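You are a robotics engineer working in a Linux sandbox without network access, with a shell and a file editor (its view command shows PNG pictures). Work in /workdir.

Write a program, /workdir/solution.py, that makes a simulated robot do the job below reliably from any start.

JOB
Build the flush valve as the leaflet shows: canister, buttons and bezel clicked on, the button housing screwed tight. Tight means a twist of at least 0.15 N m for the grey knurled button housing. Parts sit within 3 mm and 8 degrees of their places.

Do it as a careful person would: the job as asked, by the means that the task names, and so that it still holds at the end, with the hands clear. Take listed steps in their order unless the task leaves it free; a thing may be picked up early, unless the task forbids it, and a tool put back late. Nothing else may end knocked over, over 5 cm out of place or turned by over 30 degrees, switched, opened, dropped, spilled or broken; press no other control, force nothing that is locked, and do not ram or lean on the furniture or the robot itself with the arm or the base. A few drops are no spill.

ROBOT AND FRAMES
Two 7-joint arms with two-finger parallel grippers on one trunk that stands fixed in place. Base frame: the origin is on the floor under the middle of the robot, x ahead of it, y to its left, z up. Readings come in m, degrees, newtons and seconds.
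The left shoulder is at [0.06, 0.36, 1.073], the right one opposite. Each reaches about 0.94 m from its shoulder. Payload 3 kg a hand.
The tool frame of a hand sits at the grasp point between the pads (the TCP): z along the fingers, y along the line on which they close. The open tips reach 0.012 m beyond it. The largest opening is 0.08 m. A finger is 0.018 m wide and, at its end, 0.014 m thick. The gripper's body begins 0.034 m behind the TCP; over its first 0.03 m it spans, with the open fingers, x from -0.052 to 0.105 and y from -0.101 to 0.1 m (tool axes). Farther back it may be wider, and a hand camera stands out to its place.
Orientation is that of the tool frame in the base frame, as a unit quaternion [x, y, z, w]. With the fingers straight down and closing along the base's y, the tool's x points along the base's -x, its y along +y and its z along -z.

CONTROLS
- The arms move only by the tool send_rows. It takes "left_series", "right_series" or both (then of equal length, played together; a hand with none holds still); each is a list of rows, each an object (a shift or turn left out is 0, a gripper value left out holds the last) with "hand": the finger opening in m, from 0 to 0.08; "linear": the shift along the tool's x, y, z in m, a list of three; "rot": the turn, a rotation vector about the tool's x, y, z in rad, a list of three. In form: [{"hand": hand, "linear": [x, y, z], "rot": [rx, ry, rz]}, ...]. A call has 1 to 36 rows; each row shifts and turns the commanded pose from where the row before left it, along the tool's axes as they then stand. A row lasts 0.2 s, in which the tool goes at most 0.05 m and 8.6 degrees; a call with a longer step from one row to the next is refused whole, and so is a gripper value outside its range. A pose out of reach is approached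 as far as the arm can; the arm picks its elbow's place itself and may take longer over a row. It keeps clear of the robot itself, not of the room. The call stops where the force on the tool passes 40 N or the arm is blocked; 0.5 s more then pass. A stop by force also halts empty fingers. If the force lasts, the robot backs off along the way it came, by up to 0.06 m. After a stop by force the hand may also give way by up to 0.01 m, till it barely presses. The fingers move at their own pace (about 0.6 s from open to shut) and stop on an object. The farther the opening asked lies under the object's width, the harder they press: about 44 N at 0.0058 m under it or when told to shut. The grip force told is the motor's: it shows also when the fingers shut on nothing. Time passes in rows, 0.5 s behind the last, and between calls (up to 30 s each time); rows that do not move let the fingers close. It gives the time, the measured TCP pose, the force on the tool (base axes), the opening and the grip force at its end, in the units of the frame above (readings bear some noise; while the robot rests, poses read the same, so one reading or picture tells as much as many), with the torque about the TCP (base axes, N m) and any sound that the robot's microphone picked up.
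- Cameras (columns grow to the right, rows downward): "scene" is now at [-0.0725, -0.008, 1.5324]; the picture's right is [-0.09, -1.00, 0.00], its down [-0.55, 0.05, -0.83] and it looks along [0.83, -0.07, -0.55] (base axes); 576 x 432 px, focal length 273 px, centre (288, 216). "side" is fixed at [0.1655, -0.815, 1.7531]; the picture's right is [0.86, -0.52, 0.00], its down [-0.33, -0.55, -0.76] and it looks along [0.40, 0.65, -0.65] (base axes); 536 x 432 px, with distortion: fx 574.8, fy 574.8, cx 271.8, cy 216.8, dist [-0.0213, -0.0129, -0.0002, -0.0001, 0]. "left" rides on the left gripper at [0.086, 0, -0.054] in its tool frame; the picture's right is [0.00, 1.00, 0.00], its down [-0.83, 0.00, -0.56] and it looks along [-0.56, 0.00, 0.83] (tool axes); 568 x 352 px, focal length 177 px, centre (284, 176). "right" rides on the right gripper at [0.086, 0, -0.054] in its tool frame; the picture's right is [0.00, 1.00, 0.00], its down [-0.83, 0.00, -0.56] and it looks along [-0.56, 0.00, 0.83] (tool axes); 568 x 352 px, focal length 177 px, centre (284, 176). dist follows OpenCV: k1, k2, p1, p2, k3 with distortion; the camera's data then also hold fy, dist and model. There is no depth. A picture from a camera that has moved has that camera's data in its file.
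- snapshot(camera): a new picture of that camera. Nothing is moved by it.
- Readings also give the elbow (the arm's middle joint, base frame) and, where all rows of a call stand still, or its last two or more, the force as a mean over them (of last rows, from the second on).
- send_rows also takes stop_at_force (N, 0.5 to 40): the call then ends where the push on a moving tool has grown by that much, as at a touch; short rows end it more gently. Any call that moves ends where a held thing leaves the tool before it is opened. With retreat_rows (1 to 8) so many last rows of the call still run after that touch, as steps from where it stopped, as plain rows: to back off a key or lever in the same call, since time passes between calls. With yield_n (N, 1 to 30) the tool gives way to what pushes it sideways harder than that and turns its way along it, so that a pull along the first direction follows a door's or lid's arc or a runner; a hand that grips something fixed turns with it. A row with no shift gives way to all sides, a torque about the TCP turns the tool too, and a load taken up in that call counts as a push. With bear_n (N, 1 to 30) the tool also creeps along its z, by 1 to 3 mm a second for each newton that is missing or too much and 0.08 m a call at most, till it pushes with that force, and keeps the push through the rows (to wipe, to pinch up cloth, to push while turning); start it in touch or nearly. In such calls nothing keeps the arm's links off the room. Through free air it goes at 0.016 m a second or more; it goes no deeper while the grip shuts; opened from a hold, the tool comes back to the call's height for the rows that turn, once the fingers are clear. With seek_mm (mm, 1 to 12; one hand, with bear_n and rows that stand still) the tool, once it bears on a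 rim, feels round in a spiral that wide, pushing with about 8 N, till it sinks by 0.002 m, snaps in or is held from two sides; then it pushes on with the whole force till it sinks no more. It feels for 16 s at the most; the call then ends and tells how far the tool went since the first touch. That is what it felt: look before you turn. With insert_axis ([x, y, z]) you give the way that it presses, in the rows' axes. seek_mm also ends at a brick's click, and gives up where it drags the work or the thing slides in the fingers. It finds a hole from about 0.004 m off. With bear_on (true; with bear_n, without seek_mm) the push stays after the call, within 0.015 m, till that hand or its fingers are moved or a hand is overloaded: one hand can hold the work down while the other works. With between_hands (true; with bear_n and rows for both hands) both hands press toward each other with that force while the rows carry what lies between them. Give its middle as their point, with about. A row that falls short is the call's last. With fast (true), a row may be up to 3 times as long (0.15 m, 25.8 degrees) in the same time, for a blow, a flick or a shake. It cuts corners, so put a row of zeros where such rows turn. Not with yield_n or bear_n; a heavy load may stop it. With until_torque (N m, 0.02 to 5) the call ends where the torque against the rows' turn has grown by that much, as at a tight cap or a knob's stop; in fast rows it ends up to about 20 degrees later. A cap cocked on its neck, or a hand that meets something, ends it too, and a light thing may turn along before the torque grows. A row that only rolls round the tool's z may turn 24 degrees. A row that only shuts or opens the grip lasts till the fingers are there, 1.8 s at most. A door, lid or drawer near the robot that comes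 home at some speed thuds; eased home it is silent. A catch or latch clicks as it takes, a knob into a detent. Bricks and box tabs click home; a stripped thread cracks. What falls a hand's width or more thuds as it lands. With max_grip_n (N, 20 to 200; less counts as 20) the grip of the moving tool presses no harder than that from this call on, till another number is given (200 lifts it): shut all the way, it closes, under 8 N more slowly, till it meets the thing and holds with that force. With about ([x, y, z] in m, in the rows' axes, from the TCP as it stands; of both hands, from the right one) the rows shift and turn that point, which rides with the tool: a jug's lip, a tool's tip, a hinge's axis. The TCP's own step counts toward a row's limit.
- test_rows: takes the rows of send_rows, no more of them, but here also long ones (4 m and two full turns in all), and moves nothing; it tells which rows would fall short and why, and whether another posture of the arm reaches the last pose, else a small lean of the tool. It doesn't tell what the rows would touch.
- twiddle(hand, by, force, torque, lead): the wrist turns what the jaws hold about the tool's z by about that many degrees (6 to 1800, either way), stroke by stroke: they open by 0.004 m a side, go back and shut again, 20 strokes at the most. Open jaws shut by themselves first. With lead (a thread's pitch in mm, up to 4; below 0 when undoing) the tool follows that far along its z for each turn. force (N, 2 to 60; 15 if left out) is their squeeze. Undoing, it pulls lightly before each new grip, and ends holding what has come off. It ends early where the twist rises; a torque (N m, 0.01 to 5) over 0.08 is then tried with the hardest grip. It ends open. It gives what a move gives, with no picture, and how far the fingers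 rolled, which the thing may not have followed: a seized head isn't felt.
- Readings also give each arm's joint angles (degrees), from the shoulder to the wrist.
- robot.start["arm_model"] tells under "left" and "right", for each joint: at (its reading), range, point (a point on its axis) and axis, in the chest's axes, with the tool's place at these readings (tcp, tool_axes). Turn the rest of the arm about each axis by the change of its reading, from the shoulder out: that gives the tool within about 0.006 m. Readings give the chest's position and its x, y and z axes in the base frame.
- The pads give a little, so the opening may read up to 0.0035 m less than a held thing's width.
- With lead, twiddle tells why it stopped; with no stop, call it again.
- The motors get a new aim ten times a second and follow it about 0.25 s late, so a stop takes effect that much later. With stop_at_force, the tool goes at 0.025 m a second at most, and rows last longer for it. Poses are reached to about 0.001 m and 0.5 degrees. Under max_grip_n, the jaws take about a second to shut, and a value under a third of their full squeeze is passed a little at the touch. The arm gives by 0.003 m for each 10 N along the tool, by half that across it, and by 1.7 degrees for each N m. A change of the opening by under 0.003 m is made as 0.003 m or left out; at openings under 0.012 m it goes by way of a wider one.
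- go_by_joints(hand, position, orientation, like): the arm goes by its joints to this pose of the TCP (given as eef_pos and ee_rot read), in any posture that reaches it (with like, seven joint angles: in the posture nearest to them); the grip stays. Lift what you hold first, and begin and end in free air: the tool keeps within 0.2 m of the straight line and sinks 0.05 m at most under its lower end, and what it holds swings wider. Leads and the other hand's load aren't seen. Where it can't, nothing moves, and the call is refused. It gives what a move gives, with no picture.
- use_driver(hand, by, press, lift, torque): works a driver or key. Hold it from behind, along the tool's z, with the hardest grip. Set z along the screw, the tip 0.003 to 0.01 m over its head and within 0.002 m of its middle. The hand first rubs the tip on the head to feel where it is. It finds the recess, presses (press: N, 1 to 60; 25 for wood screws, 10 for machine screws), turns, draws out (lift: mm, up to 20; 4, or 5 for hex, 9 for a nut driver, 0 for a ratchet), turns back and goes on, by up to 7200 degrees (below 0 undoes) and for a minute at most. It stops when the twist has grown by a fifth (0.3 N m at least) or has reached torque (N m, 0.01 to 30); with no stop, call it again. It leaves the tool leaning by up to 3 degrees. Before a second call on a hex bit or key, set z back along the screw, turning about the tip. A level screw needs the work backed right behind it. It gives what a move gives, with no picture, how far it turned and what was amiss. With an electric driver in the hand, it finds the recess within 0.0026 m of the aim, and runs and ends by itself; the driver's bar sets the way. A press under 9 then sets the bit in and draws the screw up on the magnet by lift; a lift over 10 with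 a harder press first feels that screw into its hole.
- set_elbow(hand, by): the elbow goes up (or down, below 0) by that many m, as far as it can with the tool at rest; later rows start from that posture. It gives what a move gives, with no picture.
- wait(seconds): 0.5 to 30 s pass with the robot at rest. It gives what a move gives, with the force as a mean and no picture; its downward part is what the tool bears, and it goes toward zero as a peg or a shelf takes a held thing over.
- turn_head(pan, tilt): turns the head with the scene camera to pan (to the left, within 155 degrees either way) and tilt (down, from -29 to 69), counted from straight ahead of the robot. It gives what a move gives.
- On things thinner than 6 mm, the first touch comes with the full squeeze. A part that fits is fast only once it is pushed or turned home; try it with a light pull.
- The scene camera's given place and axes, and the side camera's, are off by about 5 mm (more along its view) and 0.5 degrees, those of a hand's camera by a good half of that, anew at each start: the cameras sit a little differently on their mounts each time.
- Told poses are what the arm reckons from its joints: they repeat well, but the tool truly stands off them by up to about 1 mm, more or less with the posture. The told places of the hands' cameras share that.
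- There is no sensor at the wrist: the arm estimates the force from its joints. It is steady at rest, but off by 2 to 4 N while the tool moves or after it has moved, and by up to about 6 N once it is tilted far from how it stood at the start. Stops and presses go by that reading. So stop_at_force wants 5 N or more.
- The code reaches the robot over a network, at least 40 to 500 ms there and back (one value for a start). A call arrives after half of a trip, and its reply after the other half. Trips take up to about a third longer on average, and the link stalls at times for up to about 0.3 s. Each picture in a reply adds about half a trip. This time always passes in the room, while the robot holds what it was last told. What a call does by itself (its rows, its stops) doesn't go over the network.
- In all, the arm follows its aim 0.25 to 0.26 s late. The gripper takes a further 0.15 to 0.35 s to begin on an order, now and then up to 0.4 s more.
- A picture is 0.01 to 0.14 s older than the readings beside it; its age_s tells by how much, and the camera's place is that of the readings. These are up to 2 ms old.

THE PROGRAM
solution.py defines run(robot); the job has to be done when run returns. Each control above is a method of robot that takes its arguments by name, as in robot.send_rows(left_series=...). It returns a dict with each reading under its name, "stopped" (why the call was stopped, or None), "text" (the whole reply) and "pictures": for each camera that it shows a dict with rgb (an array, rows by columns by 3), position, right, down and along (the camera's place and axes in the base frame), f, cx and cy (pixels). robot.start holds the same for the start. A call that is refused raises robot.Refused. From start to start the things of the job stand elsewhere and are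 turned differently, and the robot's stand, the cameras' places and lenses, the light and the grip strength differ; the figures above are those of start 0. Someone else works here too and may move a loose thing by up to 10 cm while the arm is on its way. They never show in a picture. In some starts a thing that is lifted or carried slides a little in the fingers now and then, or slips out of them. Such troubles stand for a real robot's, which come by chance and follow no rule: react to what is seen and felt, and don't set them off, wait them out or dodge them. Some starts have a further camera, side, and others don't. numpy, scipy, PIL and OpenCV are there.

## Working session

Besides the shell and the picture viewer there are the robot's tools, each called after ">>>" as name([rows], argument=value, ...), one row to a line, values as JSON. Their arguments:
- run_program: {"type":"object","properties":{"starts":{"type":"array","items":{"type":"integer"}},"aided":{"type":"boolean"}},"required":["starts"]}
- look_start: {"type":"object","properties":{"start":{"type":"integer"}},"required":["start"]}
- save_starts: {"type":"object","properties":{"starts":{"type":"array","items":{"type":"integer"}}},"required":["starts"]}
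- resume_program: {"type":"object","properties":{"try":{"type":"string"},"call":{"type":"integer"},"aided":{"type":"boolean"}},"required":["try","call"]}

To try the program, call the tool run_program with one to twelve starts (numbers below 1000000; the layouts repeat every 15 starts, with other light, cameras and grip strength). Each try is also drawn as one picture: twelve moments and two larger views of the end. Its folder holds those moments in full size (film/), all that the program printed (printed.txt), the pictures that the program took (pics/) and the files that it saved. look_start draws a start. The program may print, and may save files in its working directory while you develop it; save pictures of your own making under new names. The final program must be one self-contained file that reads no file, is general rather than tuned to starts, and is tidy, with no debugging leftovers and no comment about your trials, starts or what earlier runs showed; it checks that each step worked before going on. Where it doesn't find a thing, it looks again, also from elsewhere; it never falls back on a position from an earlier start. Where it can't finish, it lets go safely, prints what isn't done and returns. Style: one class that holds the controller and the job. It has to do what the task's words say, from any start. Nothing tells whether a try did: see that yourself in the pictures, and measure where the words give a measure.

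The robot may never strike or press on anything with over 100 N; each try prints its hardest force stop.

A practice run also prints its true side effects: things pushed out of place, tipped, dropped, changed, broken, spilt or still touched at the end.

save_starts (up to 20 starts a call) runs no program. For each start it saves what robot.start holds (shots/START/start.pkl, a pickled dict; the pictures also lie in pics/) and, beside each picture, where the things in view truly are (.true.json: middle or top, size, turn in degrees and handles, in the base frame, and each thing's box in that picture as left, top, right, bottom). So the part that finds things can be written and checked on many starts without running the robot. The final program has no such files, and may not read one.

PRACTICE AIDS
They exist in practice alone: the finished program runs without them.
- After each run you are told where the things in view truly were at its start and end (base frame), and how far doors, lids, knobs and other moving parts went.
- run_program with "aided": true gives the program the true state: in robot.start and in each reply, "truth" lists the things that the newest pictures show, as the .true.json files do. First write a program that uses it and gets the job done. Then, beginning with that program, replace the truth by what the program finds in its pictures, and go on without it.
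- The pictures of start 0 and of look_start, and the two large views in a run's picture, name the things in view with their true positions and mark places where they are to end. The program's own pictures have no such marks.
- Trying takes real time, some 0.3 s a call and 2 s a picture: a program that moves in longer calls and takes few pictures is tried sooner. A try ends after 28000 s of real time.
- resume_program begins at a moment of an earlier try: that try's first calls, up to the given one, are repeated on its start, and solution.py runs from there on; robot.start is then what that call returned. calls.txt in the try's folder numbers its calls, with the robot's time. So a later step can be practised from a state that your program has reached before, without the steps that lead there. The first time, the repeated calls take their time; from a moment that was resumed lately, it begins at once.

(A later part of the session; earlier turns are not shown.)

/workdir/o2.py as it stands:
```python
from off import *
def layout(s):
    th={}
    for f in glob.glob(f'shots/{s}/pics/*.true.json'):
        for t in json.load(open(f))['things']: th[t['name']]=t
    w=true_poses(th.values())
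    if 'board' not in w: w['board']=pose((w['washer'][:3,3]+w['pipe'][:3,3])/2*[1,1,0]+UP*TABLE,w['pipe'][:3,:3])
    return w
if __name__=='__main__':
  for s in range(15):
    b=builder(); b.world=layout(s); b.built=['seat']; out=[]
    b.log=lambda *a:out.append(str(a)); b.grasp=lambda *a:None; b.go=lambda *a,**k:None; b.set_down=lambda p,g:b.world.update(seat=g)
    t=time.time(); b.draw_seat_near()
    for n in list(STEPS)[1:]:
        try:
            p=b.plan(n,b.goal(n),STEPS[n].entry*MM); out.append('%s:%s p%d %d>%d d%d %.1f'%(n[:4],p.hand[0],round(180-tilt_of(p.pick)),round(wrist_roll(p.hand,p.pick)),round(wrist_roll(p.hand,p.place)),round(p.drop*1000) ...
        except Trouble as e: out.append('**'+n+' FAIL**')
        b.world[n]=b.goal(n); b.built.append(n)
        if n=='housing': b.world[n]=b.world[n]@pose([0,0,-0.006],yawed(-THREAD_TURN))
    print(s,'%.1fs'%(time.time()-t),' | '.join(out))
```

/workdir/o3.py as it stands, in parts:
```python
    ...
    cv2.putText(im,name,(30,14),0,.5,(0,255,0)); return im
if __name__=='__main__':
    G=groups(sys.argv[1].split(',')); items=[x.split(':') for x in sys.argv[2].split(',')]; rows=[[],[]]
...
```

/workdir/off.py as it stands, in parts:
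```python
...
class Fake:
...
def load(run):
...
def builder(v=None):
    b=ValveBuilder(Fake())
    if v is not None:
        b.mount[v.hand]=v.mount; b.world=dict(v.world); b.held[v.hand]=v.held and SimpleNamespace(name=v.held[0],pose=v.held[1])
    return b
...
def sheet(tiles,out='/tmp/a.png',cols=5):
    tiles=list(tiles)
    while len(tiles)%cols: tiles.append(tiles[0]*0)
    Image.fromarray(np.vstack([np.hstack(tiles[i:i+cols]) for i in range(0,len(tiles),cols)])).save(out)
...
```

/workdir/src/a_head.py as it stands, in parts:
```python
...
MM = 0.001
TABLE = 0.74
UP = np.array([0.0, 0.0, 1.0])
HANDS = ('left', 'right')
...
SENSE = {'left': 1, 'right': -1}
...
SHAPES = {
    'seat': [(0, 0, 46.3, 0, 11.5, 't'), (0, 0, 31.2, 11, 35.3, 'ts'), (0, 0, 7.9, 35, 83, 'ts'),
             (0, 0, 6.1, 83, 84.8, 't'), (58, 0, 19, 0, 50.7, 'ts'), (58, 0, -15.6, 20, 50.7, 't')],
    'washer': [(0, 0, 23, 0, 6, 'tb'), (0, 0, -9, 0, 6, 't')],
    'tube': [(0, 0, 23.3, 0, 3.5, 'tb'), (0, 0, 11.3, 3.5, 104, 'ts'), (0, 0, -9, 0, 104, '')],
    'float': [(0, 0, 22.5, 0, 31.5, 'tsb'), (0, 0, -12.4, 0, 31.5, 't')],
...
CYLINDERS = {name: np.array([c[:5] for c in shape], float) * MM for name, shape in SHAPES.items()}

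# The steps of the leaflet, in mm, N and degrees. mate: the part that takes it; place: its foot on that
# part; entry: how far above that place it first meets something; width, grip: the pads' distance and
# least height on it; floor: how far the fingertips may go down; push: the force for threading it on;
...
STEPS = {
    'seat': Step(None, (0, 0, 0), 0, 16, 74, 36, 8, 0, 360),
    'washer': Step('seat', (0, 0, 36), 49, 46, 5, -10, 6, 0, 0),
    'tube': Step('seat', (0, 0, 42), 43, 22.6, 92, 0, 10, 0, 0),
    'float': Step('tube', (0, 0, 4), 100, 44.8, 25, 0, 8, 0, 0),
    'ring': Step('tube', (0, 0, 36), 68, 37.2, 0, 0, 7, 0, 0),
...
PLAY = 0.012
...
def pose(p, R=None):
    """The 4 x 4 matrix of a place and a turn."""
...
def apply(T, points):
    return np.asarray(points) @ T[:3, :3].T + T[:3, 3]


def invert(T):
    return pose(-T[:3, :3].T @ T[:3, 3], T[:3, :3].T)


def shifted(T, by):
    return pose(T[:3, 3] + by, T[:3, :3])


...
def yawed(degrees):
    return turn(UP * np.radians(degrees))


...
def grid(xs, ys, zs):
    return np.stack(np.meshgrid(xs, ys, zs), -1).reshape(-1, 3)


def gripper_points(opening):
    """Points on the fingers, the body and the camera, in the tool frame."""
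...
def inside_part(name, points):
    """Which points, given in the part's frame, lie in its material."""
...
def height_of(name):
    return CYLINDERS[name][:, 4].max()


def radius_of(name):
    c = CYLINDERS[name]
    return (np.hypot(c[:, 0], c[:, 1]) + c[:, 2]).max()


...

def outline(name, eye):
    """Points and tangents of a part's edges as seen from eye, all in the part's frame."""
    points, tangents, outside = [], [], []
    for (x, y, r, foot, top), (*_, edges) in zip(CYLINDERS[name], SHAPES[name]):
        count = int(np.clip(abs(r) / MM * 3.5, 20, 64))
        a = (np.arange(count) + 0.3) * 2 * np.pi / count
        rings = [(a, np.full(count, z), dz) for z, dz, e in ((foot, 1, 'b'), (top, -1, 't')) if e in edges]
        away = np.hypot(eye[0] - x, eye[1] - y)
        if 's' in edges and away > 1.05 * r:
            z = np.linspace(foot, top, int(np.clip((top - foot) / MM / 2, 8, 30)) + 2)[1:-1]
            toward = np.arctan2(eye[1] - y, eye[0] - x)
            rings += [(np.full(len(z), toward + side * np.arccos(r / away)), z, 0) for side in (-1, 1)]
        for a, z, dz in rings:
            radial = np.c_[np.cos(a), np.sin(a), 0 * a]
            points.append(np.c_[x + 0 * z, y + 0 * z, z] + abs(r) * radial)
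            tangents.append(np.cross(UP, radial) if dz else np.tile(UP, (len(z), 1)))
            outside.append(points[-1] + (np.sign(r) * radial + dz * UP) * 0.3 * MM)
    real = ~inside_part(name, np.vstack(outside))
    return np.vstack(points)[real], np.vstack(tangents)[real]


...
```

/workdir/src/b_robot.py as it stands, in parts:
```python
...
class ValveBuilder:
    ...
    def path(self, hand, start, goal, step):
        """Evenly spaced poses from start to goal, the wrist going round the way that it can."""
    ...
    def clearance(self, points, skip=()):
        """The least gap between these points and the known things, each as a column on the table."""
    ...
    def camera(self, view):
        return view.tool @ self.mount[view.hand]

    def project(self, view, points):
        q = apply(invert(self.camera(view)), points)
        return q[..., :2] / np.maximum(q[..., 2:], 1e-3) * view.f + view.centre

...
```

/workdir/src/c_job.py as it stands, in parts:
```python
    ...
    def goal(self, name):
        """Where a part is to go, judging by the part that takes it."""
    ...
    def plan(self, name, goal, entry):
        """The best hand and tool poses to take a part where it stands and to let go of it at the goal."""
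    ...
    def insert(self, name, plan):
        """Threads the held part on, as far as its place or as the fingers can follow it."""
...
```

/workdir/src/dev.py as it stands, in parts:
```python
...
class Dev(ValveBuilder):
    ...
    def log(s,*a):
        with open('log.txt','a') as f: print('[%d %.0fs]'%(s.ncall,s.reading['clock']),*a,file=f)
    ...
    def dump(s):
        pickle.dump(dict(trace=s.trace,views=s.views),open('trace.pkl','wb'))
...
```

```bash
cd /workdir && cat > /tmp/t.py <<'E'
import sys; sys.path.insert(0,'/workdir')
from o2 import *
L={}
for s in range(15):
    for f in glob.glob(f'shots/{s}/pics/*.true.json'):
        for t in json.load(open(f))['things']:
            if t['name']=='leaflet': L[s]=t
for d in glob.glob('runs/0*'):
    if os.path.exists(d+'/trace.pkl'):
        D=pickle.load(open(d+'/trace.pkl','rb'))
        for e in (D['trace'] if isinstance(D,dict) else []):
            for t in (e[4] or []):
                if t['name']=='leaflet': L[int(d.split('start')[1])%15]=t
pickle.dump(L,open('leaflets.pkl','wb'))
for s in sorted(L):
    t=L[s]; R=yawed(t['yaw']+90); F=pose(np.array([*t['centre'][:2],TABLE])-R@[0.0965,0,0],R)
    b=builder(); b.world=layout(s); out=[]
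    for n in ('washer','tube','canister','pipe','blue rod','green rod','float'):
        b.leaflet=None; b.world['canister']=b.world['canister']
        try: p=b.plan(n,b.goal('washer'),0.05)
        except Trouble: continue
        w=b.world; b.world={}; b.leaflet=F
        g=[b.clearance(apply(shifted(p.pick,p.pick[:3,1]*sd+UP*dz),gripper_points(STEPS[n].width*MM+PLAY))) for sd,dz in((0,0),(.045,.045),(-.045,.045))]
        b.world=w; out.append('%s %.0f/%.0f'%(n[:4],g[0]*1000,min(g[1:])*1000))
    print(s,F[:2,3],t['yaw'],*out)
E
python /tmp/t.py
```

```text
0 [0.98 0.07] -107.0 wash 78/86 tube 125/140 cani 195/200 pipe 132/121 blue 58/34 floa 244/259
1 [ 0.89 -0.13] -90.0 wash 27/29 tube 10/3 cani 91/84 pipe 94/108 blue 6/10 floa 98/108
2 [ 0.92 -0.1 ] -84.0 wash 23/19 tube 63/74 cani 28/35 pipe 89/102 blue 11/-5 floa 209/201
6 [ 0.96 -0.11] -92.0 wash 69/77 tube 88/91 cani 109/123 pipe 155/170 blue 38/15 floa 167/143
7 [1.01 0.1 ] -85.0 wash 173/188 tube 137/142 cani 81/77 pipe 262/273 blue 145/118 floa 271/265
9 [0.94 0.14] -101.0 wash 36/48 tube 72/76 cani 137/149 pipe 129/86 blue 71/26 floa 108/100
11 [ 0.93 -0.09] -101.0 wash 13/-1 tube 99/112 cani 166/178 pipe 61/74 blue 2/-15 floa 219/203
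12 [ 0.93 -0.11] -85.0 wash 67/71 tube 55/66 cani 36/49 pipe 94/105 blue 33/16 floa 128/140
13 [0.95 0.04] -97.0 wash 90/102 tube 91/65 cani 145/159 pipe 76/90 blue 41/15 floa 135/129
```

```bash
cd /workdir && cat > o4.py <<'E'
from off import *
CELL=0.0015
FEET={'washer':(0.018,0),'pipe':(0.008,0),'green rod':(0.008,0),'blue rod':(0.008,0)}
def survey(run):
    V,tr=load(run); ns=sorted(V)[:12]; views=[V[n] for n in ns]
    truth={}
    for v in views: truth.update(v.truth)
    return views,truth
def ring_kernels(r):
    n=int(r/CELL)+3; x,y=np.meshgrid(*[np.arange(-n,n+1)*CELL]*2)
    ring=np.exp(-((np.hypot(x,y)-r)/CELL)**2); ring/=ring.sum(); a=2*np.arctan2(y,x)
    return [k.astype(np.float32) for k in (ring*np.cos(a),ring*np.sin(a),ring)]
class B(ValveBuilder):
    def edge_field(self,view,ground,z):
        q=apply(invert(self.camera(view)).astype(np.float32),ground+np.float32(UP*z))
        pixels=q[...,:2]/np.maximum(q[...,2:],1e-3)*np.float32(view.f)+np.float32(view.centre)
        flat=cv2.remap(view.layers,pixels,None,cv2.INTER_LINEAR)
        gx,gy=(cv2.Sobel(flat[...,:3],-1,*d) for d in((1,0),(0,1)))
        a,b=(gx*gx-gy*gy).sum(2),2*(gx*gy).sum(2)
        valid=flat[...,4]*np.clip((0.45-np.linalg.norm(q,axis=2))/0.2,0,1)
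        w=flat[...,3]*valid/(np.hypot(a,b)+1e-6)
        return a*w,b*w,valid
    def prepare(self,view):
        im=view.image; g=np.sqrt((cv2.Sobel(im,-1,1,0)**2+cv2.Sobel(im,-1,0,1)**2).sum(2))/8
        valid=np.ones(g.shape,np.float32)
        view.layers=np.dstack([im,g*g/(g*g+6**2),valid])
    def search(self,name,views,ground,fields):
        c=CYLINDERS[name]; rims=[row for row,(*_,e) in zip(c,SHAPES[name]) if 't' in e and abs(row[2])>0.0025]
        sym=STEPS[name].symmetry; out=[]
        for foot in FEET.get(name,(0,)):
            yaws=np.arange(0,sym or 1,10); total=np.zeros((len(yaws),*ground.shape[:2]),np.float32); weight=0.5
            for k,view in enumerate(views):
                maps=[]
                for x,y,r,_,top in rims:
                    key=k,round((foot+top)/MM)
                    if key not in fields: fields[key]=self.edge_field(view,ground,TABLE+foot+top)
                    A,Bq,Vd=(cv2.filter2D(f,-1,kk) for f,kk in zip(fields[key],ring_kernels(abs(r))))
                    maps.append((A+Bq,Vd))
                ws=np.sqrt([abs(r[2]) for r in rims]); ws/=ws.sum()
                for j,yaw in enumerate(yaws):
                    s=sum(np.float32(w)*np.roll(m[0],tuple(-np.round((yawed(yaw)[:2,:2]@r[:2])[::-1]/CELL).astype(int)),(0,1)) for w,m,r in zip(ws,maps,rims))
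                    total[j]+=cv2.dilate(s,np.ones((3,3)))
                weight=weight+sum(w*m[1] for w,m in zip(ws,maps))
            best=cv2.GaussianBlur(total.max(0)/weight,(0,0),1)
            for i,j in np.argwhere((best==cv2.dilate(best,np.ones((13,13))))&(best>0.1)):
                out.append((best[i,j],pose(ground[i,j]+UP*(TABLE+foot),yawed(yaws[total[:,i,j].argmax()]))))
        return sorted(out,key=lambda o:-o[0])[:8]
def ground_of(hand):
    return np.float32(np.dstack([*np.meshgrid(np.arange(.47,1.03,CELL),np.arange(-.12,.5,CELL)*1 if hand=='left' else np.arange(-.5,.12,CELL)),np.zeros((414,374))]))
if __name__=='__main__':
  R={}
  for run in sys.argv[1].split(','):
    views,truth=survey(run); b=B(Fake()); t=time.time(); C={n:[] for n in STEPS}
    for hand in HANDS:
        vs=[v for v in views if v.hand==hand]; fields={}
        for v in vs: b.prepare(v)
        for n in STEPS: C[n]+=b.search(n,vs,ground_of(hand),fields)
    out=[]
    for n in STEPS:
        c=sorted(C[n],key=lambda o:-o[0]); d=np.array([np.linalg.norm((T-truth[n])[:3,3]) for s,T in c]); good=np.where(d<.008)[0]; bad=np.where(d>.008)[0]
        out.append('%s %s/%.2f'%(n[:4],'%.2f(%.0f)'%(c[good[0]][0],d[good[0]]*1000) if len(good) else '--',c[bad[0]][0]))
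    print(run,'%.0fs'%(time.time()-t),*out); R[run]=C
  pickle.dump(R,open('/tmp/cands.pkl','wb'))
E
python o4.py 006_start7,006_start16,017_start111,017_start114
```

```text
006_start7 12s seat 0.47(2)/0.29 wash 0.64(1)/0.60 tube 0.48(4)/0.36 floa 0.72(1)/0.39 ring 0.56(1)/0.65 cani 0.41(3)/0.15 pipe 0.45(6)/0.34 brac 0.65(2)/0.43 hous 0.53(0)/0.31 gree 0.41(2)/0.67 blue 0.56(2)/0.70 smal 0.62(1)/0.50 larg 0.53(2)/0.41 beze 0.61(1)/0.36
006_start16 13s seat 0.47(1)/0.35 wash 0.59(1)/0.61 tube 0.47(3)/0.41 floa 0.77(1)/0.42 ring 0.60(3)/0.72 cani 0.32(6)/0.18 pipe 0.43(7)/0.35 brac 0.63(1)/0.42 hous 0.58(3)/0.41 gree --/0.67 blue 0.50(4)/0.69 smal 0.42(2)/0.53 larg 0.65(2)/0.42 beze 0.60(1)/0.42
017_start111 13s seat 0.50(1)/0.26 wash 0.66(0)/0.62 tube 0.52(5)/0.38 floa 0.75(2)/0.47 ring 0.59(4)/0.67 cani 0.49(8)/0.18 pipe 0.43(2)/0.48 brac 0.61(3)/0.44 hous 0.59(1)/0.37 gree 0.45(3)/0.70 blue 0.47(3)/0.74 smal 0.55(1)/0.52 larg 0.58(2)/0.41 beze 0.63(2)/0.39
017_start114 13s seat 0.44(4)/0.34 wash 0.53(3)/0.62 tube 0.54(2)/0.44 floa 0.78(1)/0.38 ring 0.65(1)/0.72 cani 0.37(5)/0.21 pipe 0.24(1)/0.26 brac 0.60(3)/0.40 hous 0.64(3)/0.34 gree --/0.75 blue 0.30(8)/0.79 smal 0.36(2)/0.49 larg 0.36(5)/0.43 beze 0.44(2)/0.44
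```

```bash
cd /workdir && cat > o5.py <<'E'
from o4 import *
def core(name):
    r=radius_of(name); P=grid(np.linspace(-r,r,25),np.linspace(-r,r,25),np.linspace(0.5,0.95,4)*height_of(name)); P=P[inside_part(name,P)]
    return P[::max(1,len(P)//80)]
def colours(b,views,P):
    out=[]
    for v in views:
        uv=b.project(v,P); ok=np.all((uv>2)&(uv<[565,349]),1)&(np.linalg.norm(P-b.camera(v)[:3,3],axis=1)<0.4)
        u=uv[ok].round().astype(int); out.append(v.image[u[:,1],u[:,0]])
    return np.log(np.vstack(out)+10)
def feat(c): return np.median(np.c_[c[:,0]-c[:,1],c[:,2]-c[:,1],c.mean(1)],axis=0)
if __name__=='__main__':
  F={n:[] for n in STEPS}; Tb=[]
  for d in sorted(glob.glob('runs/00[67]*')+glob.glob('runs/01[67]*')):
    views,truth=survey(d); b=B(Fake())
    for hand in HANDS:
        vs=[v for v in views if v.hand==hand]; tab=feat(colours(b,vs,grid(np.arange(.55,.9,.01),np.arange(0,.35,.01)*SENSE[hand],[TABLE]))); Tb.append(tab)
        for n in STEPS:
            if truth[n][1,3]*SENSE[hand]>-0.03: F[n].append(feat(colours(b,vs,apply(truth[n],core(n))))-tab)
  print('table',np.min(Tb,0),np.median(Tb,0),np.max(Tb,0))
  for n in F: print('%-13s'%n,np.min(F[n],0),np.median(F[n],0),np.max(F[n],0))
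E
python o5.py
```

```text
table [ 0.03 -0.26  4.75] [ 0.09 -0.2   4.99] [ 0.16 -0.14  5.16]
seat          [-0.08  0.1  -0.74] [-0.07  0.11  0.18] [-0.06  0.14  0.35]
washer        [ 1.39 -0.21 -1.44] [ 1.43 -0.16 -1.3 ] [ 1.49 -0.09 -1.16]
tube          [-0.09 -0.01 -1.62] [-0.05  0.11 -1.51] [ 0.01  0.17 -1.44]
float         [-0.02 -1.45 -0.34] [ 0.03 -1.36 -0.24] [ 0.05 -1.23 -0.07]
ring          [-0.08  0.08 -0.34] [-0.07  0.12 -0.03] [-0.04  0.16  0.19]
canister      [-0.96  0.81 -1.2 ] [-0.75  0.85 -1.06] [-0.65  0.92 -0.92]
pipe          [-0.09  0.08  0.01] [-0.06  0.1   0.1 ] [-0.05  0.15  0.25]
brace         [ 0.55 -0.97 -0.67] [ 0.59 -0.85 -0.54] [ 0.63 -0.77 -0.44]
housing       [-0.12  0.18 -0.02] [-0.1   0.19  0.07] [-0.1   0.2   0.13]
green rod     [-1.01 -0.88 -1.55] [-0.7  -0.65 -1.12] [-0.09 -0.39 -0.88]
blue rod      [-0.73  0.78 -1.23] [-0.55  0.83 -1.01] [-0.34  0.9  -0.81]
small button  [-0.1   0.06 -0.27] [-0.09  0.08 -0.09] [-0.09  0.09  0.17]
large button  [-0.1   0.15 -0.1 ] [-0.08  0.16 -0.02] [-0.08  0.2   0.19]
bezel         [-0.08  0.08 -0.42] [-0.08  0.11 -0.34] [-0.06  0.13 -0.03]
```

```bash
cd /workdir && python - <<'E'
s=open('src/a_head.py').read()
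s=s.replace('''
# The steps of the leaflet''','''
# Colours against the table's: the logs of red over green, of blue over green and of the brightness.
COLOURS = {
    'seat': (-0.07, 0.11, 0.1), 'washer': (1.43, -0.16, -1.3), 'tube': (-0.05, 0.11, -1.5),
    'float': (0.03, -1.36, -0.25), 'ring': (-0.07, 0.12, -0.1), 'canister': (-0.75, 0.85, -1.05),
    'pipe': (-0.06, 0.11, 0.1), 'brace': (0.59, -0.85, -0.55), 'housing': (-0.1, 0.19, 0.05),
    'green rod': (-0.85, -0.7, -1.2), 'blue rod': (-0.65, 0.85, -1.05), 'small button': (-0.09, 0.1, -0.1),
    'large button': (-0.08, 0.16, 0.0), 'bezel': (-0.08, 0.11, -0.3),
}
# The parts that come on the board: how far along it, and how high they stand (mm).
ON_BOARD = {'washer': (-70, 18), 'blue rod': (-15, 8), 'green rod': (25, 8), 'pipe': (70, 8)}
CELL = 0.0015

# The steps of the leaflet''')
s=s.replace('''def outline(name''','''def core_points(name):
    """Points spread through the upper half of a part's material, in its frame."""
    across = np.linspace(-1, 1, 25) * radius_of(name)
    points = grid(across, across, np.linspace(0.5, 0.95, 4) * height_of(name))
    points = points[inside_part(name, points)]
    return points[np.linspace(0, len(points) - 1, 80).astype(int)]


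def outline(name''')
s+='''

def ring_support(field, radius):
    """For each cell of an edge field: how well edges follow a circle round it, and how much of that is seen."""
    cells = int(radius / CELL) + 3
    x, y = np.meshgrid(*[np.arange(-cells, cells + 1)] * 2)
    ring = np.exp(-(np.hypot(x, y) - radius / CELL) ** 2)
    angle = 2 * np.arctan2(y, x)
    cosine, sine, seen = (cv2.filter2D(layer, -1, np.float32(ring * wave / ring.sum()))
                          for layer, wave in zip(field, (np.cos(angle), np.sin(angle), 1)))
    return cosine + sine, seen
'''
open('src/a_head.py','w').write(s)
open('src/b_search.py','w').write('''
    # ------------------------------------------------------------------ finding

    def edge_field(self, view, plane):
        """The picture's edges laid on a level plane, as doubled angles, and the weight of each cell."""
        pixels = np.float32(self.project(view, plane))
        slope = sum(cv2.Sobel(view.image, -1, *order) ** 2 for order in ((1, 0), (0, 1))).sum(2) / 64
        flat = cv2.remap(np.dstack([view.image, slope / (slope + 36)]), pixels, None, cv2.INTER_LINEAR)
        gx, gy = (cv2.Sobel(flat[..., :3], -1, *order) for order in ((1, 0), (0, 1)))
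        cosine, sine = (gx * gx - gy * gy).sum(2), 2 * (gx * gy).sum(2)
        weight = np.float32(self.nearness(view, plane, pixels))
        strength = flat[..., 3] * weight / (np.hypot(cosine, sine) + 1e-6)
        return cosine * strength, sine * strength, weight

    def nearness(self, view, points, pixels):
        """A weight that is 0 for points outside the picture and falls off with their distance."""
        inside = np.all((pixels > 1) & (pixels < np.array(view.rgb.shape[1::-1]) - 2), axis=-1)
        return inside * np.clip((0.45 - np.linalg.norm(points - self.camera(view)[:3, 3], axis=-1)) / 0.2, 0, 1)

    def colours_at(self, views, points):
        """The log colours that the views show at rows of points, and their weights."""
        pixels = [np.float32(self.project(view, points)) for view in views]
        logs = np.log(10 + np.array([cv2.remap(view.image, at, None, cv2.INTER_LINEAR) for view, at in zip(views, pixels)]))
        weights = np.array([self.nearness(view, points, at) for view, at in zip(views, pixels)])
        return logs @ [[1, 0, 1 / 3], [-1, -1, 1 / 3], [0, 1, 1 / 3]], weights

    def circle_peaks(self, name, foot, views, ground, fields):
        """The poses on the ground, raised by foot, at which the views show something like a part's top rims."""
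        rims = np.array([c for c, shape in zip(CYLINDERS[name], SHAPES[name]) if 't' in shape[-1]])
        shares = np.sqrt(np.abs(rims[:, 2])) / np.sqrt(np.abs(rims[:, 2])).sum()
        yaws = np.arange(0, STEPS[name].symmetry or 1, 10)
        scores, seen = np.zeros((len(yaws), *ground.shape[:2]), np.float32), 0.5
        for k, view in enumerate(views):
            supports = []
            for (x, y, r, _, top), share in zip(rims, shares):
                if (key := (k, round((foot + top) / MM))) not in fields:
                    fields[key] = self.edge_field(view, ground + UP * key[1] * MM)
                support, weight = ring_support(fields[key], abs(r))
                supports.append(support * float(share))
                seen = seen + weight * share
            for score, yaw in zip(scores, yaws):
                steps = -np.round(rims[:, :2] @ yawed(yaw)[:2, :2].T / CELL).astype(int)
                score += cv2.dilate(sum(np.roll(s, tuple(by), (1, 0)) for s, by in zip(supports, steps)), None)
        best = cv2.GaussianBlur(scores.max(0) / seen, (0, 0), 1)
        peaks = np.argwhere((best == cv2.dilate(best, np.ones((7, 7)))) & (best > 0.08))
        return [(best[i, j], pose(ground[i, j] + UP * foot, yawed(yaws[scores[:, i, j].argmax()]))) for i, j in peaks]

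    def search(self, names, views, middle, size):
        """Candidates (score, name, pose) for upright parts within size of a place on the table."""
        across = np.arange(-size, size, CELL)
        ground = grid(across + middle[0], across + middle[1], [TABLE]).reshape(len(across), -1, 3)
        colours, weights = self.colours_at(views, ground[::6, ::6])
        table = np.median(colours[weights > 0.2], axis=0)
        fields, candidates = {}, []
        for name in names:
            peaks = sum((self.circle_peaks(name, foot * MM, views, ground, fields)
                         for foot in (0, *ON_BOARD.get(name, ())[1:])), [])
            if peaks:
                colours, weights = self.colours_at(views, np.array([apply(T, core_points(name)) for _, T in peaks]))
                alike = np.exp(-(((colours - table - COLOURS[name]) / [0.45, 0.45, 1.0]) ** 2).sum(-1))
                alike = (alike * weights).sum((0, 2)) / (weights.sum((0, 2)) + 1)
                candidates += [(score * np.sqrt(share), name, T) for (score, T), share in zip(peaks, alike)]
        return sorted(candidates, key=lambda candidate: -candidate[0])
''')
E
cat > o4.py <<'E'
from off import *
def survey(run):
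    V,tr=load(run); ns=sorted(V)[:12]; views=[V[n] for n in ns]
    truth={}
    for v in views: truth.update(v.truth)
    return views,truth
SURVEYS=[os.path.basename(d) for d in sorted(glob.glob('runs/00[67]*')+glob.glob('runs/01[67]*'))]
if __name__=='__main__':
  R={}
  for run in sys.argv[1].split(',') if len(sys.argv)>1 else SURVEYS:
    views,truth=survey(run); b=builder(); t=time.time(); C=[]
    for hand in HANDS: C+=b.search(list(STEPS),[v for v in views if v.hand==hand],(0.75,0.19*SENSE[hand]),0.29)
    out=[]
    for n in STEPS:
        c=sorted([(s,T) for s,m,T in C if m==n],key=lambda o:-o[0]); d=np.array([np.linalg.norm((T-truth[n])[:3,3]) for s,T in c]); good=np.where(d<.009)[0]; bad=np.where(d>.012)[0]
        Tb=c[bad[0]][1]; near=min(truth,key=lambda m:np.linalg.norm((truth[m]-Tb)[:2,3])); near=near[:2] if np.linalg.norm((truth[near]-Tb)[:2,3])<radius_of(near) else '?'
        out.append('%s %s/%.0f%s'%(n[:4],'%.0f'%(100*c[good[0]][0]) if len(good) else '--',100*c[bad[0]][0],near))
    print(run[4:],'%.0fs'%(time.time()-t),*out); R[run]=[c for c in C if c[0]>.1]
  pickle.dump(R,open('/tmp/cands.pkl','wb'))
E
python o4.py
```

```text
start16 15s seat 42/32se wash 50/24wa tube 42/14br floa 64/7? ring 56/33la cani 22/5ca pipe 40/33? brac 49/23br hous 53/35be gree 22/7? blue 38/16? smal 38/48la larg 61/36ri beze 51/30ho
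start27 13s seat 46/32se wash 54/26wa tube 51/17br floa 60/8br ring 57/33la cani 28/6ca pipe 44/23se brac 50/27br hous 47/27se gree 17/17? blue 38/37bo smal 36/49la larg 65/33ri beze 53/24ho
start41 16s seat 42/32se wash 58/34wa tube 40/14br floa 50/7? ring 56/37la cani 20/3br pipe 48/50pi brac 41/23br hous 39/27? gree 26/7? blue 43/17ca smal 25/41la larg 48/28ri beze 53/30ho
start7 15s seat 39/30se wash 58/29wa tube 42/13br floa 55/8? ring 50/27la cani 29/8? pipe 40/31? brac 52/28br hous 49/24be gree 28/5? blue 43/13ca smal 58/36la larg 49/36sm beze 57/30ho
start13 15s seat 46/30se wash 50/34wa tube 50/17br floa 66/7br ring 59/31la cani 34/5? pipe 43/31? brac 47/26br hous 61/23se gree 13/6? blue 31/14? smal 41/35la larg 40/36ri beze 52/29ho
start105 15s seat 45/32? wash 52/50wa tube 42/15br floa 60/4br ring 53/29la cani 37/5ca pipe --/23se brac 47/25br hous 44/22be gree 36/4? blue 51/21? smal 40/29la larg 36/30sm beze 47/29ho
start107 16s seat 46/30? wash 39/33wa tube 46/14ri floa 61/6br ring 57/30la cani --/4? pipe 38/36pi brac 51/26br hous 57/26ho gree 7/9? blue 27/19? smal 33/30la larg 36/31ri beze 34/27ho
start111 16s seat 42/29se wash 56/29wa tube 46/18br floa 62/5br ring 54/35la cani 36/5? pipe 38/32? brac 49/26br hous 57/31be gree 28/11sm blue 39/20? smal 48/43la larg 51/33sm beze 56/33ho
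start114 14s seat 39/27se wash 46/40wa tube 47/16br floa 66/6br ring 61/25sm cani 27/6? pipe 25/22? brac 48/23br hous 60/24se gree 11/4? blue 20/19? smal 33/30? larg 31/29ri beze 40/31ho
start105 15s seat 44/34? wash 51/50wa tube 42/15br floa 60/4br ring 54/29la cani 36/5ca pipe --/23se brac 46/25br hous 44/22be gree 37/4? blue 53/21? smal 41/28la larg 34/31sm beze 47/30ho
start111 14s seat 43/29se wash 58/29wa tube 45/18br floa 62/5br ring 54/34la cani 35/6? pipe 37/29? brac 49/26br hous 57/31be gree 30/11sm blue 37/19? smal 49/42la larg 52/36sm beze 55/33ho
start114 15s seat 39/28se wash 46/41wa tube 47/16br floa 65/6br ring 60/26la cani 27/6? pipe 23/21? brac 48/23br hous 59/23ho gree 13/5? blue 21/17? smal 32/30? larg 31/28ri beze 40/30ho
start118 16s seat 45/31? wash 56/25wa tube 47/16br floa 57/9br ring 53/36la cani 31/5ca pipe --/25? brac 44/24br hous 45/31be gree 20/7? blue 45/16ca smal 44/43la larg 47/38ri beze 54/25be
```

```bash
cd /workdir && python - <<'E'
from o4 import *
tiles=[]
for run,hand in (('017_start105','right'),('017_start114','right'),('016_start107','left')):
    views,truth=survey(run)
    tiles+=[cv2.resize(v.rgb,None,fx=.75,fy=.75,interpolation=cv2.INTER_AREA) for v in views if v.hand==hand]
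sheet(tiles,cols=3)
E
```

```text
(no output)
```

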